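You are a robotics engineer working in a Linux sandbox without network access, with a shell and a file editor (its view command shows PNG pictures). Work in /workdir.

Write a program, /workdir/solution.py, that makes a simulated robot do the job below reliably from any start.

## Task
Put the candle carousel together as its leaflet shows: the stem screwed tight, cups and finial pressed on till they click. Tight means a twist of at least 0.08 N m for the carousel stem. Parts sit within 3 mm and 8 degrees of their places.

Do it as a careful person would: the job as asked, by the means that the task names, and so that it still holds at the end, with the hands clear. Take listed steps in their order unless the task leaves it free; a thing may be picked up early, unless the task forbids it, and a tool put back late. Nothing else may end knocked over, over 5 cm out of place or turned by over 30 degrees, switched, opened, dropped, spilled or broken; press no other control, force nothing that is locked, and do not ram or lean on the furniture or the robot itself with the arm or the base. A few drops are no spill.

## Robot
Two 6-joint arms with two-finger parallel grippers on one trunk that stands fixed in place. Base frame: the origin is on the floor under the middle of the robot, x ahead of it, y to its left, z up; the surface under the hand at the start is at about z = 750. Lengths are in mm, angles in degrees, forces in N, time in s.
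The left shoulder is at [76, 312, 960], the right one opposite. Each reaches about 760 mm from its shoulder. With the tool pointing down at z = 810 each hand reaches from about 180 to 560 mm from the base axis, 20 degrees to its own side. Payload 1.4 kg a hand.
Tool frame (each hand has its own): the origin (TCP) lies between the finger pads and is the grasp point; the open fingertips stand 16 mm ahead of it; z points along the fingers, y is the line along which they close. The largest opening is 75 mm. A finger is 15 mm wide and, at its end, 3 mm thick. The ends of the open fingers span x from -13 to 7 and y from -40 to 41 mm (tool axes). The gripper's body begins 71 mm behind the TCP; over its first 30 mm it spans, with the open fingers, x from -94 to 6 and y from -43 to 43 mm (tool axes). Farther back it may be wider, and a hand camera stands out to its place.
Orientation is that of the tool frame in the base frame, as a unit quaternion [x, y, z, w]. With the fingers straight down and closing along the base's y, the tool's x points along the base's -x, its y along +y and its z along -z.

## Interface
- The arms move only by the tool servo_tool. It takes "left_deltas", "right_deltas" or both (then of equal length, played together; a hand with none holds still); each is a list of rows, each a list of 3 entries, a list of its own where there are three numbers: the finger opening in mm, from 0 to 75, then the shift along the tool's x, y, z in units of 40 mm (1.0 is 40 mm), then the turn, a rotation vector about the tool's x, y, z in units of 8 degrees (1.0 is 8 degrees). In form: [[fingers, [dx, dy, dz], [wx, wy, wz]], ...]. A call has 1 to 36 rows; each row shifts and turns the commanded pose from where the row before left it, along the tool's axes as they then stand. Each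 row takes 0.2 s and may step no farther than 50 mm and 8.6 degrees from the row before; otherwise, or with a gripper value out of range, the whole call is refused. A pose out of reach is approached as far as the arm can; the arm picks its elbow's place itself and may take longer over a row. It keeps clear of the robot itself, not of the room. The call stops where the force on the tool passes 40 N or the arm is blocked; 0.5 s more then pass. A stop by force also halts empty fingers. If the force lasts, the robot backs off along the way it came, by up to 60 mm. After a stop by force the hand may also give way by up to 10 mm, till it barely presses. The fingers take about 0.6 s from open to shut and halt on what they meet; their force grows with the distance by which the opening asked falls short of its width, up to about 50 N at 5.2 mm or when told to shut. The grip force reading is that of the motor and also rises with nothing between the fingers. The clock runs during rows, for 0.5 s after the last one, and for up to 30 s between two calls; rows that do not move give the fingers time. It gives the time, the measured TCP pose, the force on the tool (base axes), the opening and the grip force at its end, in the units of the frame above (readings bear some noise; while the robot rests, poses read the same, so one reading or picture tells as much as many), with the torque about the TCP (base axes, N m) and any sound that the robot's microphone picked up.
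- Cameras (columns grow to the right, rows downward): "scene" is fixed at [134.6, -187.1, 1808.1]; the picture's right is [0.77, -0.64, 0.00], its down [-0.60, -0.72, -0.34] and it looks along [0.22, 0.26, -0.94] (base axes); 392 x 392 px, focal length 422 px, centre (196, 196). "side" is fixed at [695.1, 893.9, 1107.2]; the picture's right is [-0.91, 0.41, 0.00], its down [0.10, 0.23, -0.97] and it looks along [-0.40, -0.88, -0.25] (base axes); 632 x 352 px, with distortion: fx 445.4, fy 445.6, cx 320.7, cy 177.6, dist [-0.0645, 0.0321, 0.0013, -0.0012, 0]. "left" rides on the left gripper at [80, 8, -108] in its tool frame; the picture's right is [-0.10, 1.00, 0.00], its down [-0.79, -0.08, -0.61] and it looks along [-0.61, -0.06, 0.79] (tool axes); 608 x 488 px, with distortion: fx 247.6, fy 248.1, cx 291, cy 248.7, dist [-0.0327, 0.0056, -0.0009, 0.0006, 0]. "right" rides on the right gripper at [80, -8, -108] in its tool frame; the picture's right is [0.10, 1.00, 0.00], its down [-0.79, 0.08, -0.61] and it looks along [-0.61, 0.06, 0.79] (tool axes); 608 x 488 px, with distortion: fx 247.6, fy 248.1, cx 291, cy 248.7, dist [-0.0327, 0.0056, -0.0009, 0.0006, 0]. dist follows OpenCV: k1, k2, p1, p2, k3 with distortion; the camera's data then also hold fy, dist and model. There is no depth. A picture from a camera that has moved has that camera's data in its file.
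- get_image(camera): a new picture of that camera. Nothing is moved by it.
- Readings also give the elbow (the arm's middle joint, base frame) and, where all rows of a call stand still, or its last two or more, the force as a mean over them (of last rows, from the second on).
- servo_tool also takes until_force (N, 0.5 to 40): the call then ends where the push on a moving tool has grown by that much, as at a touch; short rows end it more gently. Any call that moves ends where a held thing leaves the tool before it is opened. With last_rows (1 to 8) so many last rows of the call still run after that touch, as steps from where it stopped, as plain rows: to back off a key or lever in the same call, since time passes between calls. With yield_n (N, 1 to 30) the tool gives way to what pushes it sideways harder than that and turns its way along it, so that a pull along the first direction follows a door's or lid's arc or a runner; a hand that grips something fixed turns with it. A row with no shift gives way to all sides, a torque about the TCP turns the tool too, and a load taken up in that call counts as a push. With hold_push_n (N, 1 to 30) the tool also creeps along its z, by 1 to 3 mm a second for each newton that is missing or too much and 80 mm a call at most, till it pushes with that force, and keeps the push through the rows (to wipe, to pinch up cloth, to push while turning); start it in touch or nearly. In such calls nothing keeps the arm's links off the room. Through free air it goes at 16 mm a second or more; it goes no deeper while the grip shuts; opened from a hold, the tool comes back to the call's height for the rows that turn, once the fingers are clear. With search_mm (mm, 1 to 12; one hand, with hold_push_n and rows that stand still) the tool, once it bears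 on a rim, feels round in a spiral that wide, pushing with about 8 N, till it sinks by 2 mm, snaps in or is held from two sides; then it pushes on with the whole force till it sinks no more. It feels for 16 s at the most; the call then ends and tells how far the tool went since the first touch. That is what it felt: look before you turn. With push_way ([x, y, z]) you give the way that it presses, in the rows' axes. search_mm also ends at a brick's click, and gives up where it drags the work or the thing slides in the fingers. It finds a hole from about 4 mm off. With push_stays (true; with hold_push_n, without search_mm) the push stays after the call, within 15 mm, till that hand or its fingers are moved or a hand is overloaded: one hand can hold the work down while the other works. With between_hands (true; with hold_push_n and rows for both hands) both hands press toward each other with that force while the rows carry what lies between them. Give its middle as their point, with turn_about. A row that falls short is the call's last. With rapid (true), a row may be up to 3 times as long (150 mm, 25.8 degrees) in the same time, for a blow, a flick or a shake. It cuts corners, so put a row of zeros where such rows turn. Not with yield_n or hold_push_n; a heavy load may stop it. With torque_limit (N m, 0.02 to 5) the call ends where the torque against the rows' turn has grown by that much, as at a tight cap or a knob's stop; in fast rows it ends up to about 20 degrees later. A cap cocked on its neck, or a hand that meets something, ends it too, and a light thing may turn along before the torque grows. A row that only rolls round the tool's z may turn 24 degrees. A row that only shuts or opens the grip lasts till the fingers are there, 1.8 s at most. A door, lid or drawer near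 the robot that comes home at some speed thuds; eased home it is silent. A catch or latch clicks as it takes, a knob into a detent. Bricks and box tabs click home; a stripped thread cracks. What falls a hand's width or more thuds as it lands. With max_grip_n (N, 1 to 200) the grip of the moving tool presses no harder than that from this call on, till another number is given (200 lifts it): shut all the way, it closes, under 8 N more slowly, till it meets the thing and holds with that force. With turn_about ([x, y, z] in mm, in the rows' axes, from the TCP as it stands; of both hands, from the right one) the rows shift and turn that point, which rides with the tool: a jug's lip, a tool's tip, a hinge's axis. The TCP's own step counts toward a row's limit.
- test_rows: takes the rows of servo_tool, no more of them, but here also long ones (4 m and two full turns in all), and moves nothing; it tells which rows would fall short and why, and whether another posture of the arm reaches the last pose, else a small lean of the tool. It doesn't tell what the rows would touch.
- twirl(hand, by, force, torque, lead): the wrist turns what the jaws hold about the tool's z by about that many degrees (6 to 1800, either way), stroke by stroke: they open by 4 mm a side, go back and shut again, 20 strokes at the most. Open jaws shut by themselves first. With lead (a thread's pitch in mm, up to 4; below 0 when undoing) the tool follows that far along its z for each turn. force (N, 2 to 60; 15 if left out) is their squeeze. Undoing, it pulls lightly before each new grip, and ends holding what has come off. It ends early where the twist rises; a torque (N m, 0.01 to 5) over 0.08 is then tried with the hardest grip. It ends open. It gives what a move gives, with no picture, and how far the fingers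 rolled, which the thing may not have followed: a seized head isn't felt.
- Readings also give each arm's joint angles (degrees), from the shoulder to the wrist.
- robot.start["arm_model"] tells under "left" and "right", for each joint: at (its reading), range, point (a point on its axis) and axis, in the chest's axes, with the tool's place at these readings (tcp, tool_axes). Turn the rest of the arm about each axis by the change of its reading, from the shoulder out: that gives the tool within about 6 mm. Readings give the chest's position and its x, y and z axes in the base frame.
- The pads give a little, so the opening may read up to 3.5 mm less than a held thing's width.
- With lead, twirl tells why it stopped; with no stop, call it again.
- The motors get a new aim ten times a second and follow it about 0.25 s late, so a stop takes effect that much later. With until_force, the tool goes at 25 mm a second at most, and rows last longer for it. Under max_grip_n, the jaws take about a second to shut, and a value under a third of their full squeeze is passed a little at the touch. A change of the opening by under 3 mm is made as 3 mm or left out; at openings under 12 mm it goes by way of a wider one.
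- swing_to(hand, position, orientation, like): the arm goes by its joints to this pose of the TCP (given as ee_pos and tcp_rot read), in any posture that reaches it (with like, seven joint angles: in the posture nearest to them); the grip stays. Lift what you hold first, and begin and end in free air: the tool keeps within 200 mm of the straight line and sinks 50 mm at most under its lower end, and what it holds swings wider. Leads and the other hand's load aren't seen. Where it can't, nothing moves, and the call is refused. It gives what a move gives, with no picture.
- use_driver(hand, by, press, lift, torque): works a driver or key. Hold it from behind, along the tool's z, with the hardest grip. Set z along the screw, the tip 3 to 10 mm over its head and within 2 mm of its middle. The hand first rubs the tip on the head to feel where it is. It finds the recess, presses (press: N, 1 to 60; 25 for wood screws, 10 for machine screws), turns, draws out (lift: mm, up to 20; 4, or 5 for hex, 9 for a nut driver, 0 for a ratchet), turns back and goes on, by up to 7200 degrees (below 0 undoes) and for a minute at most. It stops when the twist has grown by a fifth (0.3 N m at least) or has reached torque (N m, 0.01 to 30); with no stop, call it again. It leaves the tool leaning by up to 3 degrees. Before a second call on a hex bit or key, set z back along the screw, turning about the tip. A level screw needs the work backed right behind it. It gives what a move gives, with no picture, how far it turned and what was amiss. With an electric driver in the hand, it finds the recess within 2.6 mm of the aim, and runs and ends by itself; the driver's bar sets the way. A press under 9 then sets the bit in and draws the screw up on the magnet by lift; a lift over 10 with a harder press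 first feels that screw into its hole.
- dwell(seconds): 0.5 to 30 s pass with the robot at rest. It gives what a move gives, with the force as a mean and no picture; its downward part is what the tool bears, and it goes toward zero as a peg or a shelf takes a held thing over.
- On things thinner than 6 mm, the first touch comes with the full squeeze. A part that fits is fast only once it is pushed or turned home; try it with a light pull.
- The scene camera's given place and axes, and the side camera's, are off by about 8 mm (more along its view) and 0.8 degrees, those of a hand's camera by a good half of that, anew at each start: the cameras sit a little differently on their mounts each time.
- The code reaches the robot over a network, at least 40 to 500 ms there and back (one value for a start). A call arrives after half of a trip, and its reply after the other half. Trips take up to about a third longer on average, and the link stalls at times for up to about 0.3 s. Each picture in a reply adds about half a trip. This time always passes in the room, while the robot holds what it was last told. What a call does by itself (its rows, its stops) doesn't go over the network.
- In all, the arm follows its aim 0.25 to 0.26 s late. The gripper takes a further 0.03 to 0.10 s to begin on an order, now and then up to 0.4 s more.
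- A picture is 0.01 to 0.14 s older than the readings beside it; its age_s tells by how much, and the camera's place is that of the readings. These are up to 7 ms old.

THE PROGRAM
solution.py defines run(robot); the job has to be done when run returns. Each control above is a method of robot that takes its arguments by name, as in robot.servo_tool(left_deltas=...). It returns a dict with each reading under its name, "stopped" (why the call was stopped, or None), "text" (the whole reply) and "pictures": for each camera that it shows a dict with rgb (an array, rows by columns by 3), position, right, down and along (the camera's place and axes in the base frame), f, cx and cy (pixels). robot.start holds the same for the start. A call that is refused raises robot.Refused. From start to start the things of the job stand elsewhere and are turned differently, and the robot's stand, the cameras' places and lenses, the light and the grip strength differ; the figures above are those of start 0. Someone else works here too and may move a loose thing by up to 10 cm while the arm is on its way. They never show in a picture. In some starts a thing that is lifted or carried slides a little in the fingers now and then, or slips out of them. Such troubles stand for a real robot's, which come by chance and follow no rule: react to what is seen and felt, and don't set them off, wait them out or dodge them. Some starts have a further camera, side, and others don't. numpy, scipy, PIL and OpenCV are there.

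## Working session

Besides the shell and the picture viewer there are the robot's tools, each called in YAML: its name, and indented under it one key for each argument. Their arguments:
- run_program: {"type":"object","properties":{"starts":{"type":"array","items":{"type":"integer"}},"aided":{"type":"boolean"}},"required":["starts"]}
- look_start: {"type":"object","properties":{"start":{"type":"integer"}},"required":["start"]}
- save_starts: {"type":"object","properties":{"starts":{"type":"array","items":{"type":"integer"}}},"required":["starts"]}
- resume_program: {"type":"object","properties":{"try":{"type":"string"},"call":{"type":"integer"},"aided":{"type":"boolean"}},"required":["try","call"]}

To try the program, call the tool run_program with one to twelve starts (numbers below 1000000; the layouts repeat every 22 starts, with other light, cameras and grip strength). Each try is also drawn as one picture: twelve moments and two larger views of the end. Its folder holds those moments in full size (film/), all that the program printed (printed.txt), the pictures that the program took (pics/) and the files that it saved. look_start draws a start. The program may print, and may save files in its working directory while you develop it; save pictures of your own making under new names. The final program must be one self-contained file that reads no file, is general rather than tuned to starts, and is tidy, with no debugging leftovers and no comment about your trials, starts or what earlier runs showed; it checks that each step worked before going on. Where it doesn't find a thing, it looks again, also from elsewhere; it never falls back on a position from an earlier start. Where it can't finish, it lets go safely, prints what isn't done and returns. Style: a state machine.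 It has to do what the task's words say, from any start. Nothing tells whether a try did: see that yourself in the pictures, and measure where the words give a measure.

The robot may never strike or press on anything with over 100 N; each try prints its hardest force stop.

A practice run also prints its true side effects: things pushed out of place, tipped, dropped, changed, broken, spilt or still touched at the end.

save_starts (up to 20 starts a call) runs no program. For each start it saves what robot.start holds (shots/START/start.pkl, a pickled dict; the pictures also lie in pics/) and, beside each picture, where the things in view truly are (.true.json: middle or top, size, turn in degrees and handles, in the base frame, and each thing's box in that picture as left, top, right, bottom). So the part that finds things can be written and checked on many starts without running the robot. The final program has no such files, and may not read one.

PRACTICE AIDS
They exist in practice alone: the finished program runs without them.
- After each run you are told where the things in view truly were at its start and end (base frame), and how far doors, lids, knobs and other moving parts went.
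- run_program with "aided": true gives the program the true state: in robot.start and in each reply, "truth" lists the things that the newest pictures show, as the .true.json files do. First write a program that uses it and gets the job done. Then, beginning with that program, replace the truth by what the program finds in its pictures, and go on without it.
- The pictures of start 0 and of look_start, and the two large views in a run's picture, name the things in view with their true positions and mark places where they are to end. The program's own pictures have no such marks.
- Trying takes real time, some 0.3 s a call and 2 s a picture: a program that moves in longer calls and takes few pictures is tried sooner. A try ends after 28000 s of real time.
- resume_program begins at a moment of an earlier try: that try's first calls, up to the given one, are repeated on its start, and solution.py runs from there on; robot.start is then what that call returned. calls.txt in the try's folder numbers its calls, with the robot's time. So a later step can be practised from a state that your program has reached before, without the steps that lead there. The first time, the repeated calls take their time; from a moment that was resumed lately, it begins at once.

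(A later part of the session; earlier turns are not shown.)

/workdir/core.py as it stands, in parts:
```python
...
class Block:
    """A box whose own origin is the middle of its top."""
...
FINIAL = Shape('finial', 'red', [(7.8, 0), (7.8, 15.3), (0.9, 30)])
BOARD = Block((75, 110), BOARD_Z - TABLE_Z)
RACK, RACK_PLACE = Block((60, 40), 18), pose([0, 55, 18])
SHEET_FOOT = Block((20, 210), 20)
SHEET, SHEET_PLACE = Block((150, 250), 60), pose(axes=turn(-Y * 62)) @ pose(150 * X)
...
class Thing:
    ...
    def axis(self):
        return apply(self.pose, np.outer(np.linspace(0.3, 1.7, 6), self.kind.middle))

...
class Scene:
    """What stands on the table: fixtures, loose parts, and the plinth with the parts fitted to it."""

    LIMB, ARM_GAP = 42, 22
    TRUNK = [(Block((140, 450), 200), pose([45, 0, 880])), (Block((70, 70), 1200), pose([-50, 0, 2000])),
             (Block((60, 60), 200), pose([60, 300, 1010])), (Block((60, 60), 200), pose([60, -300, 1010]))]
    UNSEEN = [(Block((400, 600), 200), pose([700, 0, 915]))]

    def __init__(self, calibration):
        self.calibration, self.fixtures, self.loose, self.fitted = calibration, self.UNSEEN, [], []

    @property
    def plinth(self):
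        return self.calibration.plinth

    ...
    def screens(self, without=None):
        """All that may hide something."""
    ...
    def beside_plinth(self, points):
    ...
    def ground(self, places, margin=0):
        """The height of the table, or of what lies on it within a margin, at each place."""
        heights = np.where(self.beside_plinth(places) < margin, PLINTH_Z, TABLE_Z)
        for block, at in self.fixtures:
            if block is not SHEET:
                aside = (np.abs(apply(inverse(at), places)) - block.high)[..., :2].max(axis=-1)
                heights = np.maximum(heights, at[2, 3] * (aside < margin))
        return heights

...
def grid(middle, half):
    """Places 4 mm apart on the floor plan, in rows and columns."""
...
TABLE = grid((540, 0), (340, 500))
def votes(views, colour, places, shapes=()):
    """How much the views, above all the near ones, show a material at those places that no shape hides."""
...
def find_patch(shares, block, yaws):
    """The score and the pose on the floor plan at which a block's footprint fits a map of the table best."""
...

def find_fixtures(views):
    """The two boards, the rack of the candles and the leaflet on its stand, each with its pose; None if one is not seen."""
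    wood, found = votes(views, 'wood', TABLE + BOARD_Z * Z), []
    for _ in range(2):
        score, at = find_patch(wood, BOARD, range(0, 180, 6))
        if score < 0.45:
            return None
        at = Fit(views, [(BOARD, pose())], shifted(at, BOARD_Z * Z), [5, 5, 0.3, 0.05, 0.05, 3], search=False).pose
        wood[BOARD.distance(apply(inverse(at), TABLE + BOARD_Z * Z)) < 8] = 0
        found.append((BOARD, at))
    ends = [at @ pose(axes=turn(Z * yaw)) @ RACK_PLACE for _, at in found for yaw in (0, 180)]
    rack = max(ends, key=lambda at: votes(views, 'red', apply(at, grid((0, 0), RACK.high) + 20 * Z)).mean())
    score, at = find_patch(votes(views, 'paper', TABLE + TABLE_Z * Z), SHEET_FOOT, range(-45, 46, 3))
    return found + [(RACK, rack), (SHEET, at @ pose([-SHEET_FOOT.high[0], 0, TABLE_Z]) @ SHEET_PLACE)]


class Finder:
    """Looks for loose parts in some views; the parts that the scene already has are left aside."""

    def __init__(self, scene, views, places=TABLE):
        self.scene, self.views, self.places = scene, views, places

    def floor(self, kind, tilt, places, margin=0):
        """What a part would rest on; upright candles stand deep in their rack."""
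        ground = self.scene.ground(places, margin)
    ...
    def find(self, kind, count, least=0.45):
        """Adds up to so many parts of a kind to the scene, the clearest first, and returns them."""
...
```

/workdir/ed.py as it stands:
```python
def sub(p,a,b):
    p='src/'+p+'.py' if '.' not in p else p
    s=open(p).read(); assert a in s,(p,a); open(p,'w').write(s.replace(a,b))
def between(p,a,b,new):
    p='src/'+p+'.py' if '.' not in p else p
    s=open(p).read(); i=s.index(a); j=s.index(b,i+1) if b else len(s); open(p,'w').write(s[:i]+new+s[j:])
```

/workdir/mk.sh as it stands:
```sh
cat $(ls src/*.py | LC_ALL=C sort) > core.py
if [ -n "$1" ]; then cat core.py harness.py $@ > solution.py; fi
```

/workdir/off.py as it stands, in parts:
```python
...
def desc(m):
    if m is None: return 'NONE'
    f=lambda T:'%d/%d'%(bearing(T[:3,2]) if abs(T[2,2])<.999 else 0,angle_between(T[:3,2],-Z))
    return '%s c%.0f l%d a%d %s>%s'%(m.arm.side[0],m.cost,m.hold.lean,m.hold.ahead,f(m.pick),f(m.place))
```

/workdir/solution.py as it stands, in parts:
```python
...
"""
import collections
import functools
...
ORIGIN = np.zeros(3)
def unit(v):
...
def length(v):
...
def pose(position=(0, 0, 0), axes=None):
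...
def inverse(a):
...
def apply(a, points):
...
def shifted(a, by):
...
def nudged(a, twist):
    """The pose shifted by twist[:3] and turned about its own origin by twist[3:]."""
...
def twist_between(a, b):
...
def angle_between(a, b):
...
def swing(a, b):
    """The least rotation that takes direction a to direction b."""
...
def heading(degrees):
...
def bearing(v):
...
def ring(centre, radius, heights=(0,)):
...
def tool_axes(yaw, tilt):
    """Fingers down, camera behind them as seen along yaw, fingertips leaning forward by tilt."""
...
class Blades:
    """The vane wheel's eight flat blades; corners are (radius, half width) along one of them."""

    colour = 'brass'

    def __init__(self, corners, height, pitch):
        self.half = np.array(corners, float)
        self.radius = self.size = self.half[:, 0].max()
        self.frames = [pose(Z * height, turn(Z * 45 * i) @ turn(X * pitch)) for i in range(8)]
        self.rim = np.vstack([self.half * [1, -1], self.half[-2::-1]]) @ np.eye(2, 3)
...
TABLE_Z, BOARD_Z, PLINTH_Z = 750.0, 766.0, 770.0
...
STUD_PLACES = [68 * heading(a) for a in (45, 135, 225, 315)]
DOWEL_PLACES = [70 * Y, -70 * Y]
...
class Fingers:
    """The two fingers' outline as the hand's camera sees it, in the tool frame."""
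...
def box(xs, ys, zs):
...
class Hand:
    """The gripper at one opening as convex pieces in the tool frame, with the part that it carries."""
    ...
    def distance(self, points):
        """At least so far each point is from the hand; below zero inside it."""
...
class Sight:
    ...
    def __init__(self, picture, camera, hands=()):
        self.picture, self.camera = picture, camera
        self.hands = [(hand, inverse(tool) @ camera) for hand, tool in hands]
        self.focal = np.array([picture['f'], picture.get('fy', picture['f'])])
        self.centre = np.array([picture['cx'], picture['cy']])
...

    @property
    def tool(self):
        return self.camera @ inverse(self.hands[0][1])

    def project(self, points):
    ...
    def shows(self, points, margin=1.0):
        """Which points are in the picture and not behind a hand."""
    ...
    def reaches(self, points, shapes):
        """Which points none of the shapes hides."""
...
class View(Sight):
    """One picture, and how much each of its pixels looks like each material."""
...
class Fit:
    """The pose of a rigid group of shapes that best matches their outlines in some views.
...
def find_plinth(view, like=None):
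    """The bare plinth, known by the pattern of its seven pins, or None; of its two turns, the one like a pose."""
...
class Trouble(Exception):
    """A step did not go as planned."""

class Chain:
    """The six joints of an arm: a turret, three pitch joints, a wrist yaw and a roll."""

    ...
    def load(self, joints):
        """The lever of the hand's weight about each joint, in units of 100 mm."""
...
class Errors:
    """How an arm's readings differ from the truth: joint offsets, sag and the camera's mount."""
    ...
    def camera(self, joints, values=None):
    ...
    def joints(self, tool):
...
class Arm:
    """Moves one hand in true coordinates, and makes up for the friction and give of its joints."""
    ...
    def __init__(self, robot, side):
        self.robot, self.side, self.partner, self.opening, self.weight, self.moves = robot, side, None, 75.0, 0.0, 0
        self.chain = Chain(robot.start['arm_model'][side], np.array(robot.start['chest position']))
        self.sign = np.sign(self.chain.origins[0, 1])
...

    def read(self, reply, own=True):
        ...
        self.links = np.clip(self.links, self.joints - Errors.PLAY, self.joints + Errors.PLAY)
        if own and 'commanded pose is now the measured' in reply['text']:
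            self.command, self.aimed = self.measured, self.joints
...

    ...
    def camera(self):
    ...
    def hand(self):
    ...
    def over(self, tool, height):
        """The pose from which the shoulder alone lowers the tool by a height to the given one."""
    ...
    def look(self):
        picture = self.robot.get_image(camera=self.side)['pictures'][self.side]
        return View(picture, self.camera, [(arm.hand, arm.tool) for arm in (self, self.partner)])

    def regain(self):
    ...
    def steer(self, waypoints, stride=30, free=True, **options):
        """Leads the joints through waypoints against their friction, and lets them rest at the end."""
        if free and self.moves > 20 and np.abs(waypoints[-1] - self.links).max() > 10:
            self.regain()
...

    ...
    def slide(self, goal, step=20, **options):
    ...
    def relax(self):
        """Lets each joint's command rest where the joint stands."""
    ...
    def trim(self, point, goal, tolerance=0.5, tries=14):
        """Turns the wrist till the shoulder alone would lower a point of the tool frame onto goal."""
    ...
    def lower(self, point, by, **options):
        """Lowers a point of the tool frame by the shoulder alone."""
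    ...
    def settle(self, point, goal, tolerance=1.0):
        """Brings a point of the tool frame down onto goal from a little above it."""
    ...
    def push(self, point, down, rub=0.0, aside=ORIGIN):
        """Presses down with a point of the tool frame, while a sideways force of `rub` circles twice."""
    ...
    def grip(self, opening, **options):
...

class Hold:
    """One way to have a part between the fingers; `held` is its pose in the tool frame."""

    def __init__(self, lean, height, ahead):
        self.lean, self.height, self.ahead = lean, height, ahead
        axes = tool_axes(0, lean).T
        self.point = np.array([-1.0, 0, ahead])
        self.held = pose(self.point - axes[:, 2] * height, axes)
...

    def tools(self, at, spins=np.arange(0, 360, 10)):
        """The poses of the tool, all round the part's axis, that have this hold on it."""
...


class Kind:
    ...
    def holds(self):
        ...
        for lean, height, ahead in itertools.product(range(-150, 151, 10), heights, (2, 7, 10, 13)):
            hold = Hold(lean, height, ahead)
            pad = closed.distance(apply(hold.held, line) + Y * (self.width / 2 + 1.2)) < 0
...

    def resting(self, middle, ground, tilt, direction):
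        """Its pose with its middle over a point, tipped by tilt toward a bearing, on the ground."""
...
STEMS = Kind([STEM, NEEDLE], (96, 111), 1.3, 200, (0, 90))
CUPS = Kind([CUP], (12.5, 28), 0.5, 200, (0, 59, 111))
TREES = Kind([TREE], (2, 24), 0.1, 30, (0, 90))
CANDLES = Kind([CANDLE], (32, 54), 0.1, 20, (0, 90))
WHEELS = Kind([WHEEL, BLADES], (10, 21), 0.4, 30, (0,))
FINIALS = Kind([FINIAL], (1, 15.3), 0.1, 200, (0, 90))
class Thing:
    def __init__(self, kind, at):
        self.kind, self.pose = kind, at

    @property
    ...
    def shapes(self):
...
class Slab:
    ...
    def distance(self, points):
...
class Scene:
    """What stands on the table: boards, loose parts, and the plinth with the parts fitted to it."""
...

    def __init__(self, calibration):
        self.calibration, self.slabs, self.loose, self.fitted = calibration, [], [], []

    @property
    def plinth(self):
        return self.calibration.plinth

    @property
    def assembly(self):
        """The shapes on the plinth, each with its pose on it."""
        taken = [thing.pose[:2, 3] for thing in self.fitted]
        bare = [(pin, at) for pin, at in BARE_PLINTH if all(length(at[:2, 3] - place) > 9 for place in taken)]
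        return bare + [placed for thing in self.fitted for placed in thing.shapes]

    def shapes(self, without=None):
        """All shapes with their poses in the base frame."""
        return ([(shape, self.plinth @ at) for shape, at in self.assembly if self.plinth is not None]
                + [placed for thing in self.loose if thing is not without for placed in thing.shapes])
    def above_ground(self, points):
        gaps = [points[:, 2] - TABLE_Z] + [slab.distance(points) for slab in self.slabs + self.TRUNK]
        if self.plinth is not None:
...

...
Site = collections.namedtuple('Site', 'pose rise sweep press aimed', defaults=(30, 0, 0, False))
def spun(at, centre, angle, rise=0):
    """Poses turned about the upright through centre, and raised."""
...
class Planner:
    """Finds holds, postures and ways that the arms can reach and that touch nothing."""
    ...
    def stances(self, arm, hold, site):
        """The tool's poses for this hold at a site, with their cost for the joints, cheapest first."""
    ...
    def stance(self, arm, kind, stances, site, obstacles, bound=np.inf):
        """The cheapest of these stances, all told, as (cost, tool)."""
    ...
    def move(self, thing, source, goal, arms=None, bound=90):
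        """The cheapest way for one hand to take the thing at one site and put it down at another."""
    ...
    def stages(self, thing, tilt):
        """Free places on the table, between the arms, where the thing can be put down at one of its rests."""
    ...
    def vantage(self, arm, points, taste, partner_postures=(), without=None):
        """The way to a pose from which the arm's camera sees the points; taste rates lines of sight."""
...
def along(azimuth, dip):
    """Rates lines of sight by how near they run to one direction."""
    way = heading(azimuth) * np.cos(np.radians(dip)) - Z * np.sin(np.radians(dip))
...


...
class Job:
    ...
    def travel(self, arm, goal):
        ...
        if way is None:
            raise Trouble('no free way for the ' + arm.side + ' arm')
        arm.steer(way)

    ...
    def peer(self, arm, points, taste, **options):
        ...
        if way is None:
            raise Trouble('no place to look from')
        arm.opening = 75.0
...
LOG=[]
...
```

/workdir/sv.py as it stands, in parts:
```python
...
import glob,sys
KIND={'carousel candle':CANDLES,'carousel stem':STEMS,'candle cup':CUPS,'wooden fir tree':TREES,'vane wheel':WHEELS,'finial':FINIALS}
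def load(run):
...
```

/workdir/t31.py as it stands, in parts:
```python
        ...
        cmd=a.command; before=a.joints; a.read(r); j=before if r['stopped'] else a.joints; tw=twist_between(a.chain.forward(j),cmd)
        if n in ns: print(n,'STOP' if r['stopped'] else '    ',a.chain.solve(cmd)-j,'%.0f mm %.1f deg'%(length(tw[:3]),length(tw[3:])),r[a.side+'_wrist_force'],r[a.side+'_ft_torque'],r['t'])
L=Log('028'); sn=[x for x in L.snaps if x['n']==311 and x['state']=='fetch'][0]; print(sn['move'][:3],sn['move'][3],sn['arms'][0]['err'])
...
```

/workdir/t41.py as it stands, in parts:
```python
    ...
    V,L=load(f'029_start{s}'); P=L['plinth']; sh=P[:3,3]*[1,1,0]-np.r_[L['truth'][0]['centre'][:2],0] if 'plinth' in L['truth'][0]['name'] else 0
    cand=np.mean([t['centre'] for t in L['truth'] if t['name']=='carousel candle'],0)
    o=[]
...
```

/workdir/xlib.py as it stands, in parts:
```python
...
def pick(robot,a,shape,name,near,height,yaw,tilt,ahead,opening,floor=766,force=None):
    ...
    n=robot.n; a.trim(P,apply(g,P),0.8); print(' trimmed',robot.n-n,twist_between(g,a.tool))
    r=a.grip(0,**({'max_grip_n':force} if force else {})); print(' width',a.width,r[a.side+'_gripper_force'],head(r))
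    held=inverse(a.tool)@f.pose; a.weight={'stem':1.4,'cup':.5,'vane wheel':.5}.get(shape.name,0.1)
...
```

```bash
cd /workdir; cat > src/e_calib.py <<'E'
# ---------------------------------------------------------------- calibration

class Calibration:
    """A Kalman filter over both arms' errors and the poses of three landmarks: the plinth and the boards."""

    NOISE = np.array([0.3, 0.3, 0.3, 0.15, 0.15, 0.1])
    SLOTS = {'left': slice(0, 18), 'right': slice(18, 36), 'plinth': slice(36, 42),
             'candle board': slice(42, 48), 'trimmings board': slice(48, 54)}

    def __init__(self, arms):
        self.arms, self.marks = arms, {}
        self.cover = np.diag(np.r_[Errors.SPREAD, Errors.SPREAD, np.tile([0, 0, 0.4, 0.05, 0.05, 0], 3)] ** 2)

    def loosen(self, mark, shift, yaw):
        entries = self.SLOTS[mark].start + np.array([0, 1, 5])
        self.cover[entries, entries] += np.array([shift, shift, yaw], float) ** 2

    def place(self, mark, at, height):
        """Starts afresh with a landmark near a pose."""
        self.marks[mark] = pose(np.r_[at[:2, 3], height], turn(Z * bearing(at[:3, 0])))
        self.loosen(mark, 50, 20)

    def see_fingers(self, arm, views):
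        """Learns the camera's mount from the open fingers in some of its pictures."""
        mount = nudged(arm.errors.mount, arm.errors.values[12:])
        fit = Fit([View(view.picture, mount) for view in views], [(Fingers(75), pose())], pose(),
                  [8, 8, 8, 0.6, 0.6, 0.6], reaches=(16, 12, 8, 5, 3, 2, 2), search=False)
        if fit.match > 0.6:
            seen = inverse(mount) @ fit.pose
            self.update(arm, 'plinth', fit.seen / len(views), 1.5 * self.NOISE,
                        lambda values, _: twist_between(pose(), nudged(arm.errors.mount, values[12:]) @ seen))

    def see(self, view, mark, fit):
        """Learns from the fit of a landmark in a view."""
        arm, seen = view.arm, inverse(view.camera) @ fit.pose
        self.cover[self.SLOTS[arm.side], self.SLOTS[arm.side]][:6, :6] += 0.03 ** 2 * np.eye(6)
        self.update(arm, mark, fit.seen, self.NOISE * (1 if mark == 'plinth' else 2.5),
                    lambda values, at: twist_between(at, arm.errors.camera(view.links, values) @ seen))
        view.camera = arm.errors.camera(view.links)

    def update(self, arm, mark, information, noise, mismatch):
        own, other, steps = self.SLOTS[arm.side], self.SLOTS[mark], np.eye(len(self.cover))
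        noise = np.linalg.inv(information / 4 + 1e-4 * np.eye(6)) + np.diag(noise ** 2)
        miss = lambda d: mismatch(arm.errors.values + d[own], nudged(self.marks.get(mark, pose()), d[other]))
        change, rates = np.zeros(len(steps)), np.zeros((6, len(steps)))
        for _ in range(3):
            now = miss(change)
            for i in np.r_[own, other]:
                rates[:, i] = (miss(change + 0.01 * steps[i]) - now) / 0.01
            gain = self.cover @ rates.T @ np.linalg.inv(rates @ self.cover @ rates.T + noise)
            change = gain @ (rates @ change - now)
        keep = steps - gain @ rates
        self.cover = keep @ self.cover @ keep.T + gain @ noise @ gain.T
        for each in self.arms:
            each.errors.values = each.errors.values + change[self.SLOTS[each.side]]
        self.marks = {name: nudged(at, change[self.SLOTS[name]]) for name, at in self.marks.items()}


E
python - <<'E'
from ed import *
# arm
sub('d_arm','''        return View(picture, self.camera, [(arm.hand, arm.tool) for arm in (self, self.partner)])
''','''        view = View(picture, self.camera, [(arm.hand, arm.tool) for arm in (self, self.partner)])
        view.arm, view.links = self, self.links
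        return view
''')
sub('d_arm','''        if own and 'commanded''','''        self.clicked |= own and any(sound in str(reply.get('heard')) for sound in ('snap', 'click'))
        if own and 'commanded''')
sub('d_arm','''        self.robot, self.side, self.partner, self.opening, self.weight, self.moves = robot, side, None, 75.0, 0.0, 0
''','''        self.robot, self.side, self.partner = robot, side, None
        self.opening, self.weight, self.moves, self.clicked = 75.0, 0.0, 0, False
''')
sub('d_arm','''        if free and self.moves''','''        if np.isnan(waypoints).any():
            raise Trouble('out of reach')
        if free and self.moves''')
# scene
between('f_scene','    UNSEEN = ','    @property\n    def assembly','''
    def __init__(self, calibration):
        self.calibration, self.loose, self.fitted, self.sheet, self.floor = calibration, [], [], None, TABLE_Z

    @property
    def plinth(self):
        return self.calibration.marks.get('plinth')

    @property
    def fixtures(self):
        """The boards, the rack of the candles and the leaflet, each with its pose."""
        if self.sheet is None:
            return []
        candles, trimmings = (self.calibration.marks[mark] for mark in BOARDS)
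        return [(BOARD, candles), (BOARD, trimmings), (RACK, candles @ RACK_PLACE), (SHEET, self.sheet)]

''')
sub('f_scene','points[:, 2] - TABLE_Z]','points[:, 2] - self.floor]')
sub('f_scene','''        heights = np.where(self.beside_plinth(places) < margin, PLINTH_Z, TABLE_Z)
        for block, at in self.fixtures:
            if block is not SHEET:
                aside = (np.abs(apply(inverse(at), places)) - block.high)[..., :2].max(axis=-1)
                heights = np.maximum(heights, at[2, 3] * (aside < margin))
''','''        heights = np.where(self.beside_plinth(places) < margin, PLINTH_Z, TABLE_Z)
        for block, at in self.fixtures[:3]:
            aside = (np.abs(apply(inverse(at), places)) - block.high)[..., :2].max(axis=-1)
            heights = np.maximum(heights, at[2, 3] * (aside < margin))
''')
sub('f_scene','np.linspace(0.3, 1.7, 6)','np.linspace(0.6, 1.4, 5)')
sub('f_scene','''    def __init__(self, kind, at):
        self.kind, self.pose = kind, at
''','''    """One part; the pose of a fitted part is relative to the plinth."""

    def __init__(self, kind, at, step=None):
        self.kind, self.pose, self.step, self.merit = kind, at, step, 0.0
''')
between('f_scene','class Hold:','    def tools','''class Hold:
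    """One way to have a part between the fingers; `held` is its pose in the tool frame, `point` where it is gripped."""

    def __init__(self, held, point, cost=0.0):
        self.held, self.point, self.cost = held, point, cost

''')
between('f_scene','''            hold = Hold(lean''','''            pad =''','''            axes, point = tool_axes(0, lean).T, np.array([-1.0, 0, ahead])
            hold = Hold(pose(point - axes[:, 2] * height, axes), point)
''')
sub('b_shapes',"BOARD = Block(","BOARDS = ('candle board', 'trimmings board')\nBOARD = Block(")
between('fz_find','def find_fixtures','class Finder','''def find_boards(views):
    """The poses of the board with the candles and of the other one; None if one is not seen."""
    wood, boards = votes(views, 'wood', TABLE + BOARD_Z * Z), []
    for _ in BOARDS:
        score, at = find_patch(wood, BOARD, range(0, 180, 6))
        if score < 0.45:
            return None
        at = Fit(views, [(BOARD, pose())], shifted(at, BOARD_Z * Z), [5, 5, 0.3, 0.05, 0.05, 3], search=False).pose
        wood[BOARD.distance(apply(inverse(at), TABLE + BOARD_Z * Z)) < 8] = 0
        boards.append(at)
    candles = lambda at: votes(views, 'red', apply(at @ RACK_PLACE, grid((0, 0), RACK.high) + 20 * Z)).mean()
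    return max(((first @ pose(axes=turn(Z * yaw)), second) for first, second in (boards, boards[::-1]) for yaw in (0, 180)),
               key=lambda pair: candles(pair[0]))


def find_sheet(views):
    """The pose of the leaflet, known by the line along its foot."""
    at = find_patch(votes(views, 'paper', TABLE + TABLE_Z * Z), SHEET_FOOT, range(-45, 46, 3))[1]
    return at @ pose([-SHEET_FOOT.high[0], 0, TABLE_Z]) @ SHEET_PLACE


def find_carousel(view, scene):
    """A fit of the plinth with what is on it, wherever it stands; None if the view doesn't show it."""
    if not scene.fitted:
        fit = find_plinth(view)
        if fit and scene.plinth is not None and fit.pose[:3, 0] @ scene.plinth[:3, 0] < 0:
            fit.pose = fit.pose @ pose(axes=turn(Z * 180))
        return fit
    places = grid(scene.plinth[:2, 3], (140, 140)) + PLINTH_Z * Z
    shares = np.min([cv2.GaussianBlur(votes([view], 'brass', places + h * Z), (0, 0), 1.5) for h in (8, 60, 103)], axis=0)
    middle = places.reshape(-1, 3)[shares.argmax()]
    fit = max((Fit([view], scene.assembly, pose(middle, turn(Z * yaw)), [4, 4, 3, 0.5, 0.5, 4]) for yaw in range(0, 360, 12)),
              key=lambda fit: fit.merit)
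    return fit if fit.match > 0.5 else None


''')
E
cat > src/h_job.py <<'E'
# ---------------------------------------------------------------- the job

class Step:
    """One part to fit: its seat on the plinth, the height over it where it enters, and how it goes home."""

    def __init__(self, kind, seat, entry, finish):
        self.kind, self.seat, self.entry, self.finish = kind, seat, entry, finish


LEAFLET = ([Step(STEMS, ORIGIN, 8.0, 'turn')]
           + [Step(CUPS, place, 5.3, 'press') for place in STUD_PLACES]
           + [Step(TREES, place, 11.5, 'sink') for place in DOWEL_PLACES]
           + [Step(CANDLES, place + 12.5 * Z, 14.5, 'sink') for place in STUD_PLACES]
           + [Step(WHEELS, 110.5 * Z, 29.0, 'sink'), Step(FINIALS, 132 * Z, 7.5, 'press')])
STROKE, THREAD = 60, 1440


def along(azimuth, dip):
    """Rates lines of sight by how near they run to one direction."""
    way = heading(azimuth) * np.cos(np.radians(dip)) - Z * np.sin(np.radians(dip))
    return lambda sights: 25 * (1 - sights @ way)


def steep(sights):
    return 8 * (1 + sights[:, 2])


class Skills:
    """What the job knows, and the ways to move and to look that its states share."""

    def __init__(self, robot):
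        self.robot, self.arms = robot, [Arm(robot, 'left'), Arm(robot, 'right')]
        self.arms[0].partner, self.arms[1].partner = self.arms[::-1]
        self.calibration = Calibration(self.arms)
        self.scene = Scene(self.calibration)
        self.planner = Planner(self.scene, self.arms)
        self.step = self.thing = self.move = self.site = self.held = self.target = self.turned = None
        self.arm, self.hint, self.views, self.watched = self.arms[0], np.array([500.0, 0, BOARD_Z]), [], False
        self.tries = collections.Counter()

    @property
    def todo(self):
        done = [thing.step for thing in self.scene.fitted]
        return [step for step in LEAFLET if step not in done]

    @property
    def missing(self):
        """How many parts of each kind are needed and not known."""
        needed = collections.Counter(step.kind for step in self.todo)
        return needed - collections.Counter(thing.kind for thing in self.scene.loose)

    @property
    def holding(self):
        return self.arm.laden is not None and -5 < self.arm.width - self.thing.kind.width < 3

    @property
    def seat(self):
        """Where the present step's part belongs."""
        finish = self.step.finish
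        return Site(self.scene.plinth @ pose(self.step.seat), self.step.entry + 16, STROKE * (finish == 'turn'),
                    30 * (finish == 'press'), True)

    def travel(self, arm, goal):
        way = self.planner.way(arm, goal)
        if way is None:
            raise Trouble('no free way for the ' + arm.side + ' arm')
        arm.steer(way)

    def park(self, arm):
        goal = pose([300, arm.sign * 400, 990], tool_axes(0, 10))
        if length(arm.tool[:3, 3] - goal[:3, 3]) > 40:
            self.travel(arm, goal)

    def lift(self, by):
        self.arm.slide(shifted(self.arm.tool, by * Z), step=8)

    def peer(self, arm, points, taste, **options):
        """Takes the arm to where it sees the points well, if there is such a place."""
        way = self.planner.vantage(arm, points, taste, **options)
        if way is not None:
            arm.opening = 75.0
            arm.steer(way)
        return way is not None

    def scan(self, arm, spot, radius, lines):
        """Views of a patch of the table along lines of sight: (turn from the arm's own direction, dip)."""
        ahead = bearing(spot - arm.chain.origins[0])
        return [arm.look() for azimuth, dip in lines if self.peer(arm, ring(spot, radius), along(ahead + azimuth, dip))]

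    def anchor(self, view, marks=BOARDS + ('plinth',)):
        """Learns where the view was taken from, by the landmarks that it shows well."""
        view.camera = view.arm.errors.camera(view.links)
        for mark in marks:
            at, members = self.calibration.marks[mark], self.scene.assembly if mark == 'plinth' else [(BOARD, pose())]
            if length(at[:3, 3] - view.camera[:3, 3]) < 450 and view.shows(ring(at[:3, 3], 70)).mean() > 0.7:
                others = [(shape, self.scene.plinth @ local) for shape, local in self.scene.assembly]
                others = self.scene.fixtures[2:3] + [placed for thing in self.scene.loose for placed in thing.shapes] + others * (mark != 'plinth')
                fit = Fit([view], members, at, [5, 5, 4, 0.8, 0.8, 1.5], others=others)
                note(self, 'anchor', mark, round(fit.match, 2), twist_between(at, fit.pose).round(1))
                if fit.match > 0.55:
                    self.calibration.loosen(mark, 0.5, 0.3)
                    self.calibration.see(view, mark, fit)

    def gather(self, views, places):
        """Looks in some views for the parts that are missing."""
        for kind, count in sorted(self.missing.items(), key=lambda item: -item[0].shape.height - 3 * item[0].reach):
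            for thing in Finder(self.scene, views, places).find(kind, count):
                note(self, 'found', kind.name, round(thing.merit, 2), thing.middle.round(), round(thing.tilt))
                self.credit(thing)

    def credit(self, thing):
        """Counts a loose part as fitted if it sits on a seat where it needs no more than that."""
        at = inverse(self.scene.plinth) @ thing.pose
        for step in self.todo:
            if step.kind is thing.kind and step.finish == 'sink' and length(at[:3, 3] - step.seat) < 4 and thing.tilt < 7:
                self.scene.loose.remove(thing)
                return self.scene.fitted.append(Thing(step.kind, shifted(at, step.seat - at[:3, 3]), step))

    def register(self, arm, others=(), yaws=(0,)):
        """A new view and the pose of the plinth as its camera sees it; None for the pose if it isn't there."""
        view, fit = arm.look(), None
        for yaw in yaws:
            start = self.scene.plinth @ pose(axes=turn(Z * yaw))
            trial = Fit([view], self.scene.assembly, start, [4, 4, 4, 0.7, 0.7, 2], others=others)
            fit = trial if fit is None or trial.match > fit.match else fit
            if fit.match > 0.65:
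                break
        view.match, view.moved = fit.match, twist_between(self.scene.plinth, fit.pose)
        if fit.match < 0.35:
            return view, None
        seen = inverse(view.camera) @ fit.pose
        self.calibration.see(view, 'plinth', fit)
        return view, seen

    def registered(self, others=()):
        """New views of the working hand and of the watching one, their cameras placed by the plinth."""
        pairs = [self.register(arm, others) for arm in [self.arm.partner] * self.watched + [self.arm]][::-1]
        if all(seen is None for _, seen in pairs):
            raise Astray('the plinth is not where it was')
        for view, seen in pairs:
            view.camera = view.arm.errors.camera(view.links) if seen is None else self.scene.plinth @ inverse(seen)
        return [view for view, seen in pairs if seen is not None or view.arm is self.arm]

    def see_held(self, views):
        """Sees how the part now sits in the fingers, where it may have slid, and returns its pose."""
        kind, tool, point, others = self.thing.kind, views[0].tool, self.move.hold.point, self.scene.shapes()
        spin = 2 if kind is WHEELS else 0.01
        start = tool @ self.held
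        fit = Fit(views, kind.members, start, [2.5, 2.5, 2.5, 2, 2, spin], start[:3, :3], others)
        if fit.merit < 0.5:
            starts = [tool @ pose(point, turn(Y * angle)) @ pose(-point) @ self.held for angle in range(-48, 49, 12)]
            slid = max((Fit(views, kind.members, at, [4, 4, 5, 5, 5, 4 * spin], at[:3, :3], others) for at in starts),
                       key=lambda each: each.merit)
            fit = slid if slid.merit > fit.merit + 0.08 else fit
        self.merit = fit.merit
        if fit.merit < 0.22 or not self.holding:
            raise Trouble('the ' + kind.name + ' is not seen in the fingers')
        self.held = inverse(tool) @ fit.pose
        self.arm.laden = Hand(self.arm.side, self.arm.width, apply(self.held, kind.points))
        return fit.pose

    def gauge(self, tag=''):
        """Sees how far the held part's foot is from its seat."""
        views = self.registered(Thing(self.thing.kind, self.arm.tool @ self.held).shapes)
        at = self.see_held(views)
        miss = at[:3, 3] - self.seat.pose[:3, 3]
        self.target = apply(self.arm.tool, self.held[:3, 3]) - miss
        note(self, tag, 'm', np.array([v.match for v in views] + [self.merit]), 'miss', miss, 'lean', at[:2, 2] * 57, 'own', views[0].moved[:3].round(1), views=views, part=at)
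        return miss

    def aligned(self, tool, foot, axis=Z):
        """The pose of the tool nearest to this one that has the held part's foot there and its axis that way."""
        axes = swing(tool[:3, :3] @ self.held[:3, 2], axis) @ tool[:3, :3]
        return pose(foot - axes @ self.held[:3, 3], axes)

    def slid(self):
        """Whether the part sits so differently in the fingers that the move has to be planned anew."""
        planned = self.move.hold.held
        return angle_between(planned[:3, 2], self.held[:3, 2]) > 8 or length(planned[:3, 3] - self.held[:3, 3]) > 6

    def close(self, at):
        """Grips the part, which was seen at a pose."""
        arm, kind, point = self.arm, self.thing.kind, self.move.hold.point
        arm.grip(0, max_grip_n=kind.squeeze)
        self.held = inverse(arm.tool) @ at
        self.held[1, 3] -= apply(self.held, apply(inverse(self.held), point) * Z)[1]
        arm.laden, arm.clicked = Hand(arm.side, arm.width, apply(self.held, kind.points)), False
        if not self.holding:
            arm.laden = None
            raise Trouble('the fingers have missed the ' + kind.name)

    def let_go(self, opening):
        self.arm.weight = 0
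        self.arm.relax()
        self.arm.laden = None
        self.arm.grip(opening)


class Job(Skills):
    """The state machine: each state is a method that returns the name of the next one."""

    def run(self):
        state = 'survey'
        while state:
            try:
                if state != 'give_up' and self.exhausted(state):
                    state = 'give_up'
                mark(self, state)
                state = getattr(self, state)()
            except (Trouble, self.robot.Refused) as trouble:
                print(state + ':', trouble)
                state = None if state == 'give_up' else 'relocate' if isinstance(trouble, Astray) and state != 'relocate' else 'recover'
        if self.todo:
            print('Not done:', ', '.join(step.kind.name for step in self.todo))

    def exhausted(self, state):
        """Counts the visits to a state, and tells whether they are too many."""
        limits = {'survey': 3, 'recover': 45, 'choose': 90, 'carry': 90, 'search': 30, 'relocate': 8, 'review': 4}
        self.tries[state] += 1
        return self.tries[state] > limits.get(state, 150)

    # ---- finding the parts

    def survey(self):
        """Looks over the table from above, and finds the plinth, the boards, the leaflet and the parts."""
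        scene, calibration, views = self.scene, self.calibration, []
        for arm in self.arms:
            self.park(arm)
        scene.floor, scene.loose, located = BOARD_Z + 149, [], False
        for arm in self.arms:
            own, fits = [], 0
            for line in ((0, 70), (-40, 50), (45, 50), (0, 55), (25, 65), (-25, 65), (0, 85)):
                if fits < 3:
                    own += self.scan(arm, scene.plinth[:3, 3] if located else np.array([500.0, 30, PLINTH_Z]), 70, [line])
                    fit = own and find_carousel(own[-1], scene)
                    note(self, 'survey', arm.side, fit and round(fit.match, 2))
                    if fit:
                        if not located:
                            calibration.place('plinth', fit.pose, PLINTH_Z)
                        calibration.see(own[-1], 'plinth', fit)
                        fits, located = fits + 1, True
            if fits:
                calibration.see_fingers(arm, own[:3])
                side = (scene.plinth[1, 3] + arm.sign * 270) * Y + BOARD_Z * Z
                own += self.scan(arm, side + 470 * X, 130, ((-45, 55), (0, 80), (45, 55)))
                own += self.scan(arm, side + 610 * X, 90, ((0, 90),))
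            self.park(arm)
            if not fits:
                raise Trouble('the ' + arm.side + ' hand does not see the plinth')
            views += own
        for view in views:
            view.camera = view.arm.errors.camera(view.links)
        boards = find_boards(views)
        if boards is None:
            raise Trouble('the boards are not seen')
        for name, at in zip(BOARDS, boards):
            calibration.place(name, at, BOARD_Z)
        scene.sheet = find_sheet(views)
        for view in views:
            self.anchor(view, BOARDS)
        for view in views:
            view.camera = view.arm.errors.camera(view.links)
        self.gather(views, TABLE)
        note(self, 'surveyed', survey=views)
        return 'search'

    def search(self):
        """Looks from one place after another, the likeliest first, till no part is missing."""
        spots = sorted(box((330, 470, 610), range(-360, 361, 180), [BOARD_Z]), key=lambda spot: length(spot - self.hint))
        for spot in [self.hint] + spots:
            if not self.missing:
                break
            arm = self.arms[int(spot[1] < self.scene.plinth[1, 3])]
            self.park(arm.partner)
            self.scene.floor = BOARD_Z + max(kind.shape.height for kind in self.missing) + 30 * (STEMS in self.missing)
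            views = self.scan(arm, spot, 100, ((-30, 70), (30, 70)))
            for view in views:
                self.anchor(view)
            if views:
                self.gather(views, grid(spot[:2], (200, 200)))
        self.scene.floor = TABLE_Z
        return 'survey' if self.missing else 'choose'

    def relocate(self):
        """Finds the plinth again with the free hand."""
        arm = self.arm.partner
        if not self.holding:
            self.park(self.arm)
        for line in ((0, 55), (-35, 45), (35, 45)):
            for view in self.scan(arm, self.scene.plinth[:3, 3] + 50 * Z, 130, [line]):
                fit = find_carousel(view, self.scene)
                if fit:
                    self.calibration.place('plinth', fit.pose, PLINTH_Z)
                    self.calibration.see(view, 'plinth', fit)
                    return 'recover'
        raise Trouble('the plinth is not seen')

    # ---- fetching a part

    def choose(self):
        """Takes the leaflet's next kind of part, its farthest free seat, and the part that is easiest to bring."""
        if not self.todo:
            return 'review'
        kind, bound = self.todo[0].kind, 300
        self.step = max((step for step in self.todo if step.kind is kind), key=lambda step: self.scene.plinth[0, :3] @ step.seat)
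        for thing in sorted((thing for thing in self.scene.loose if thing.kind is kind), key=lambda thing: thing.tilt):
            route = self.planner.route(thing, self.seat, bound)
            if route:
                self.thing, (self.move, self.site, bound) = thing, route
        if bound == 300:
            raise Trouble('no way to bring a ' + kind.name)
        self.arm, self.turned, self.tries['entry'] = self.move.arm, None, 0
        note(self, 'choose', kind.name, self.thing.middle.round(), round(self.thing.tilt), desc(self.move), 'seat' if self.site.aimed else self.site.pose[:3, 3].round(), round(bound))
        return 'sight'

    def sight(self):
        """Looks closely at the part and its neighbours, which may have been moved, and plans the grasp by that."""
        arm, scene, middle = self.arm, self.scene, self.thing.middle
        self.park(arm.partner)
        if not self.peer(arm, apply(self.thing.pose, self.thing.kind.points[::12]), steep, without=self.thing):
            raise Trouble('no place to look from')
        view, self.hint = arm.look(), middle
        self.anchor(view)
        for thing in sorted(scene.loose, key=lambda thing: length(thing.middle - middle)):
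            others, points = scene.screens(thing), apply(thing.pose, thing.kind.points[::8])
            if thing is self.thing or length(thing.middle - middle) < 130 and (view.shows(points) & view.reaches(points, others)).mean() > 0.7:
                fit = thing.kind.fit([view], thing.pose, others, 4, True)
                note(self, ' sight', thing.kind.name, round(fit.merit, 2), twist_between(thing.pose, fit.pose).round(1), views=[view] if thing is self.thing else None, part=fit.pose)
                if fit.merit > 0.5:
                    thing.pose = fit.pose
                elif fit.merit < 0.3 or thing is self.thing:
                    scene.loose.remove(thing)
        if self.missing:
            return 'search'
        move, self.views = self.planner.move(self.thing, Site(self.thing.pose), self.site, [arm]), [view]
        self.move = move or self.move
        return 'grasp' if move else 'choose'

    def grasp(self):
        """Comes over the part, sees it once more, goes down, grips it and lifts it."""
        arm, thing, kind, point = self.arm, self.thing, self.thing.kind, self.move.hold.point
        arm.opening = kind.opening
        self.travel(arm, shifted(self.move.pick, 30 * Z))
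        view = arm.look()
        fit = kind.fit([view], thing.pose, self.scene.screens(thing), 2.5, True)
        note(self, ' above', round(fit.merit, 2), twist_between(thing.pose, fit.pose).round(1), views=[view], part=fit.pose)
        if fit.merit < 0.35:
            self.scene.loose.remove(thing)
            self.lift(30)
            return 'search'
        fit = kind.fit(self.views + [view], fit.pose, self.scene.screens(thing))
        tools = self.move.hold.tools(fit.pose, np.arange(0, 360, 1))
        pick, thing.pose = tools[np.argmax((tools[:, :3, :3] * self.move.pick[:3, :3]).sum(axis=(1, 2)))], fit.pose
        arm.slide(arm.over(pick, 8), step=8)
        miss = arm.settle(point, apply(pick, point), 1.4)
        self.close(thing.pose)
        note(self, 'grip', round(miss, 1), arm.width, arm.reply[arm.side + '_gripper_force'])
        self.scene.loose.remove(thing)
        arm.weight = kind.weight
        self.lift(32)
        return 'carry'

    def carry(self):
        """Brings the held part over its site; if that cannot be done, over a free place on the table."""
        arm, thing, planner = self.arm, self.thing, self.planner
        hold, obstacles = Hold(self.held, self.move.hold.point), self.scene.obstacles()
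        sites = [self.seat if self.site.aimed else self.site] * (self.tries['entry'] < 8)
        sites += [site._replace(pose=shifted(site.pose, rise * Z))
                  for rise in (0, 10, 25) for tilt in thing.kind.rests for site in planner.stages(thing, tilt)]
        for site in sites:
            place = planner.stance(arm, thing.kind, planner.stances(arm, hold, site), site, obstacles)[1]
            if place is not None:
                break
        else:
            raise Trouble('no place to put the ' + thing.kind.name)
        self.site, self.move = site, self.move._replace(hold=hold, place=place)
        entry = self.step.entry * site.aimed
        self.park(arm.partner)
        self.travel(arm, arm.over(shifted(place, entry * Z), 16))
        return 'watch' if site.aimed else 'lay'

    def lay(self):
        """Puts the part down on the table, to take it again in a better way."""
        arm, thing, at = self.arm, self.thing, self.site.pose
        self.see_held([arm.look()])
        if self.slid():
            return 'carry'
        point, place = self.move.hold.point, self.aligned(self.move.place, at[:3, 3], at[:3, 2])
        arm.slide(arm.over(place, 8), step=8)
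        for _ in range(12):
            before = arm.tool[2, 3]
            arm.lower(point, 4, free=False)
            if before - arm.tool[2, 3] < 1.2 and arm.tool[2, 3] < place[2, 3] + 4:
                break
        note(self, 'laid', round(self.merit, 2), twist_between(at, arm.tool @ self.held).round(1))
        self.let_go(thing.kind.opening)
        tilt = min(thing.kind.rests, key=lambda rest: abs(rest - angle_between(at[:3, 2], Z)))
        thing.pose = thing.kind.resting(apply(arm.tool @ self.held, thing.kind.middle), TABLE_Z, tilt, bearing(at[:3, 2]))
        self.scene.loose.append(thing)
        self.lift(40)
        return 'choose'

    # ---- fitting it

    def watch(self):
        """Has the other hand look at the seat from across the working hand's line of sight."""
        arm, step, site = self.arm, self.step, self.site
        seat = site.pose[:3, 3]
        postures = [arm.errors.joints(spun(self.move.place, seat, -angle, rise))
                    for angle, rise in ((0, step.entry + 6), (0, 0), (site.sweep / 2, 0), (site.sweep, 0))]
        own = unit(seat + step.entry * Z - arm.errors.camera(postures[0])[:3, 3])
        across = lambda sights: 10 * (sights @ own) ** 2 + 10 * (sights[:, 2] + 0.45) ** 2
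        points = ring(seat, step.kind.width / 2 + 3, (step.entry - 3, step.entry + 15))
        self.watched = self.peer(arm.partner, points, across, partner_postures=postures + [arm.links])
        self.calibration.loosen('plinth', 1, 0.7)
        return 'aim'

    def aim(self):
        """Brings the part upright and right over its seat."""
        arm, entry = self.arm, self.step.entry
        for _ in range(5):
            miss = self.gauge('hover')
            if self.slid() or self.tries['entry'] >= 8:
                return 'carry'
            goal = self.aligned(self.move.place, self.target + entry * Z)
            off = twist_between(arm.tool @ self.held, arm.over(goal, np.clip(miss[2] - entry, 6, 16)) @ self.held)
            if length(off[:3]) < 8 and length(off[3:5]) < 2.5 and miss[2] > entry + 2.5:
                break
            arm.slide(arm.over(goal, 11), step=5)
        return 'enter'

    def enter(self):
        """Lowers the part onto its pin or into its socket, and rubs it in."""
        arm, step, point = self.arm, self.step, self.held[:3, 3]
        goal, self.tries['entry'] = self.target + step.entry * Z, self.tries['entry'] + 1
        above = lambda: apply(arm.tool, point)[2] - goal[2]
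        error = arm.trim(point, goal, 0.4)
        if above() > 9:
            arm.lower(point, above() - 6)
            error = arm.trim(point, goal, 0.4)
        note(self, 'trim', round(error, 2), apply(arm.tool, point) - self.target)
        for _ in range(4):
            if above() > 1.8:
                arm.lower(point, above() + 3, free=False)
        miss = ORIGIN
        for down, rub in ((4, 1.5), (6, 3)):
            arm.push(self.held[:3, 3], down, rub * (0.5 if step.kind is STEMS else 1), -rub / 2 * unit(miss * [1, 1, 0]))
            miss = self.gauge('landed')
            if arm.clicked or miss[2] < step.entry - 1 and length(miss[:2]) < 2.5:
                return step.finish
            if length(miss[:2]) > 1.8:
                break
        arm.relax()
        self.lift(step.entry - miss[2] + 11)
        return 'aim'

    def sink(self):
        """Lowers a part that fits loosely all the way."""
        arm = self.arm
        for rub in (0, 1, 2):
            arm.slide(self.aligned(arm.tool, self.target - 3 * Z), step=3, free=False)
            arm.push(self.held[:3, 3], 3, rub)
            if self.gauge('sunk')[2] < 2:
                break
        return 'release'

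    def press(self):
        """Presses harder and harder till the part clicks."""
        arm, point, force = self.arm, self.held[:3, 3], 6
        while not arm.clicked and force < 32:
            force += 4
            reply = arm.push(point, force, 1.5 * (force > 20))
            note(self, 'press', force, apply(arm.tool, point) - self.target, reply[arm.side + '_wrist_force'], reply.get('heard'))
            if apply(arm.tool, point)[2] < self.target[2] - 0.4 * force - 3:
                break
        for eased in (force / 2, 2):
            arm.push(point, eased)
        if not arm.clicked:
            raise Trouble('the ' + self.step.kind.name + ' does not click')
        return 'release'

    def turn(self):
        """One stroke of the screwing. The stem is tight once it takes the plinth along."""
        arm, self.turned = self.arm, self.turned or 0
        arm.weight, part = -4, STROKE if self.turned < THREAD - 2 * STROKE else STROKE // 3
        for _ in range(STROKE // part):
            start, foot, before = arm.tool, apply(arm.tool, self.held[:3, 3]), self.scene.plinth
            reply = arm.steer([arm.errors.joints(spun(start, foot, -angle)) for angle in range(4, part + 1, 4)], stride=12, free=False)
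            self.turned += part
            self.calibration.loosen('plinth', 3, 8)
            view, _ = self.register(arm.partner if self.watched else arm, Thing(STEMS, arm.tool @ self.held).shapes, range(0, -part - 1, -5))
            followed = -twist_between(before, self.scene.plinth)[5]
            note(self, 'turned', self.turned, round(view.match, 2), view.moved.round(1), reply[arm.side + '_ft_torque'][2], views=[view], part=arm.tool @ self.held)
            if (followed > 6 or self.turned > 1.5 * THREAD) and self.gauge('tight')[2] < 1.5:
                return 'release'
        self.let_go(STEMS.opening + 6)
        begin = self.begin()
        arm.steer([arm.errors.joints(spun(begin, self.scene.plinth[:3, 3], -angle, 1)) for angle in range(STROKE - 6, -1, -6)], stride=20)
        return 'regrip'

    def begin(self):
        """The tool's pose at the beginning of a stroke."""
        foot = self.scene.plinth[:3, 3] + 4 * max(1 - self.turned / THREAD, 0) * Z
        return shifted(self.move.place, foot - self.site.pose[:3, 3])

    def regrip(self):
        """Takes hold of the stem again for the next stroke."""
        arm, hold = self.arm, self.move.hold
        stem = Thing(STEMS, pose(4 * max(1 - self.turned / THREAD, 0) * Z))
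        self.scene.fitted.append(stem)
        try:
            if length(self.begin()[:3, 3] - arm.tool[:3, 3]) > 12:
                arm.opening = STEMS.opening + 6
                self.travel(arm, arm.over(self.begin(), 6))
            self.calibration.loosen('plinth', 0.7, 0.5)
            view, seen = self.register(arm)
        finally:
            self.scene.fitted.remove(stem)
        if seen is None:
            self.turned = None
            raise Trouble('the stem is not on the plinth')
        at = view.camera @ seen @ stem.pose
        arm.settle(hold.point, apply(at, apply(inverse(hold.held), hold.point) * Z), 1.3)
        self.close(at)
        return 'turn'

    def release(self):
        """Lets go of the fitted part and draws the hand away."""
        arm, kind = self.arm, self.step.kind
        at = inverse(self.scene.plinth) @ arm.tool @ self.held
        self.scene.fitted.append(Thing(kind, pose(self.step.seat, swing(at[:3, 2], Z) @ at[:3, :3]), self.step))
        self.turned = None
        self.let_go(kind.opening)
        self.lift(35)
        return 'inspect' if self.step.finish == 'sink' else 'choose'

    def check(self, thing, views):
        """Whether a fitted part sits in its place, as far as the views can tell."""
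        at, kind = self.scene.plinth @ thing.pose, thing.kind
        others = [(shape, self.scene.plinth @ local) for shape, local in self.scene.assembly if local is not thing.pose]
        fit = Fit(views, kind.members, at, [1.5, 1.5, 3, 3, 3, 8 if kind is WHEELS else 0.01], others=others)
        off = twist_between(at, fit.pose)
        note(self, 'check', kind.name, round(fit.merit, 2), len(fit.hits), off.round(1), views=views, part=fit.pose)
        if len(fit.hits) > 20 and (fit.merit < 0.3 or length(off[:3]) > 4 or length(off[3:5]) > 8):
            self.scene.fitted.remove(thing)
            self.hint = at[:3, 3] * [1, 1, 0] + PLINTH_Z * Z
        elif kind is WHEELS:
            thing.pose = thing.pose @ pose(axes=turn(Z * off[5]))

    def inspect(self):
        """Sees whether the part has stayed on its seat."""
        self.check(self.scene.fitted[-1], self.registered())
        return 'search'

    # ---- ending

    def review(self):
        """Looks the finished carousel over from both sides, and takes the hands away."""
        views = []
        for arm in self.arms:
            self.park(arm.partner)
            if self.peer(arm, ring(self.scene.plinth[:3, 3], 75, (20, 140)), along(-arm.sign * 45, 35)):
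                view, seen = self.register(arm)
                views += [view] * (seen is not None)
        for thing in [thing for thing in self.scene.fitted if views and thing.step.finish == 'sink']:
            self.check(thing, views)
        for arm in self.arms:
            self.park(arm)
        return 'search' if self.todo else None

    def recover(self):
        """Takes the strain off the arms, and goes on by what the hand now has."""
        arm, self.scene.floor = self.arm, TABLE_Z
        arm.weight = 0
        for each in self.arms:
            each.relax()
        if self.scene.sheet is None:
            return 'survey'
        if self.holding and arm.clicked:
            return 'release'
        if self.move:
            self.move.hold.cost += 4
        if self.holding and self.turned is None:
            self.tries['entry'] += 2
            arm.weight = self.thing.kind.weight
            self.lift(25)
            return 'carry'
        if arm.laden is not None:
            self.hint = arm.tool[:3, 3] * [1, 1, 0] + BOARD_Z * Z
        arm.laden = None
        arm.grip(max(arm.width, self.thing.kind.opening if self.thing else 0))
        self.lift(40 if arm.tool[2, 3] < 960 else 0)
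        return 'search' if self.turned is None else 'regrip'

    def give_up(self):
        """Puts down what the hand has, and takes the hands away."""
        if self.holding and self.turned is None:
            self.tries['entry'] = 8
            self.carry()
            self.lay()
        if self.arm.laden is not None:
            self.let_go(self.thing.kind.opening)
            self.lift(40)
        for arm in self.arms:
            self.park(arm)


E
python - <<'E'
from ed import *
sub('d_arm','''class Chain:''','''class Astray(Trouble):
    """The plinth is not where it was."""


class Chain:''')
E
cat > aid.py <<'E'
KIND={'carousel candle':CANDLES,'carousel stem':STEMS,'candle cup':CUPS,'wooden fir tree':TREES,'vane wheel':WHEELS,'finial':FINIALS}
def desc(m):
    if m is None: return 'NONE'
    f=lambda T:'%d/%d'%(bearing(T[:3,2]) if abs(T[2,2])<.999 else 0,angle_between(T[:3,2],-Z))
    return '%s c%.0f l%d a%d %s>%s'%(m.arm.side[0],m.cost,angle_between(m.hold.held[:3,2],-Z)*np.sign(m.hold.held[0,2]),m.hold.point[2],f(m.pick),f(m.place))
def vlog(views): return [({k:w for k,w in v.picture.items() if k!='rgb'},v.camera,[(h.side,h.width,m) for h,m in v.hands]) for v in views]
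def note(job,*a,views=None,part=None,survey=None):
    r=job.robot; tr=''
    if survey is not None: LOG.append(dict(views=vlog(survey),plinth=job.scene.plinth,truth=r.start.get('truth'),marks=dict(job.calibration.marks),sheet=job.scene.sheet))
    if views is not None:
        K=[k for k in KIND.values() if k.name==a[1]][0] if a[0]=='check' else job.thing.kind
        LOG.append((r.n,a[0],vlog(views),K.name,part,job.scene.plinth,[(t.kind.name,t.pose) for t in job.scene.fitted]))
        T=[t for t in r.truth or [] if KIND.get(t['name']) is K]; P=[t for t in r.truth or [] if 'plinth' in t['name']]
        if T:
            t=min(T,key=lambda t:length(t['centre']-apply(part,K.middle))); tr='T %s %d %d'%([int(c) for c in t['centre']],t['yaw'],t['tilt'])
        if P: tr+=' P %s %d'%([int(c) for c in P[0]['centre'][:2]],P[0]['yaw'])
    print(r.n,*a,tr)
class Saver(pickle.Pickler):
    def persistent_id(s,o):
        if isinstance(o,Spy): return 'robot'
        if isinstance(o,Kind): return o.name
        if isinstance(o,Step): return LEAFLET.index(o)
        if isinstance(o,np.ndarray) and o.size>100000: return 'big'
        if isinstance(o,Hand): return ('hand',o.side,o.width)
def mark(job,state):
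    import io
    if state in ('choose','carry','search','recover','watch','review','press'):
        f=io.BytesIO(); Saver(f).dump({**job.__dict__,'views':[]}); LOG.append(dict(n=job.robot.n,state=state,job=f.getvalue()))
    if state not in ('turn','regrip','enter','aim'): print(job.robot.n,'>',state,'cpu %d'%time.process_time())
    if STOP(job,state): raise SystemExit
def revive(blob,robot):
    import io
    class L(pickle.Unpickler):
        def find_class(s,m,n): return globals()[n] if n in globals() and not m.startswith(('numpy','collections','builtins')) else super().find_class(m,n)
        def persistent_load(s,p):
            if p=='robot': return robot
            if p=='big': return np.zeros((488,608,3),np.uint8)
            if isinstance(p,int): return LEAFLET[p]
            if isinstance(p,tuple): return Hand(p[1],p[2])
            return [k for k in KIND.values() if k.name==p][0]
    job=Job.__new__(Job); job.__dict__=L(io.BytesIO(blob)).load()
    if job.arm.laden is not None: job.arm.laden=Hand(job.arm.side,job.arm.width,apply(job.held,job.thing.kind.points))
    return job
def experiment(robot):
    try: Job(robot).run()
    except SystemExit: pass
    print('end cpu',time.process_time())
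STOP=lambda job,state:False
E
echo "STOP=lambda job,state:state=='choose'" > x10.py; sh mk.sh aid.py x10.py; python -c "import solution"; python -m pyflakes solution.py 2>/dev/null | head
```

```text
(no output)
```

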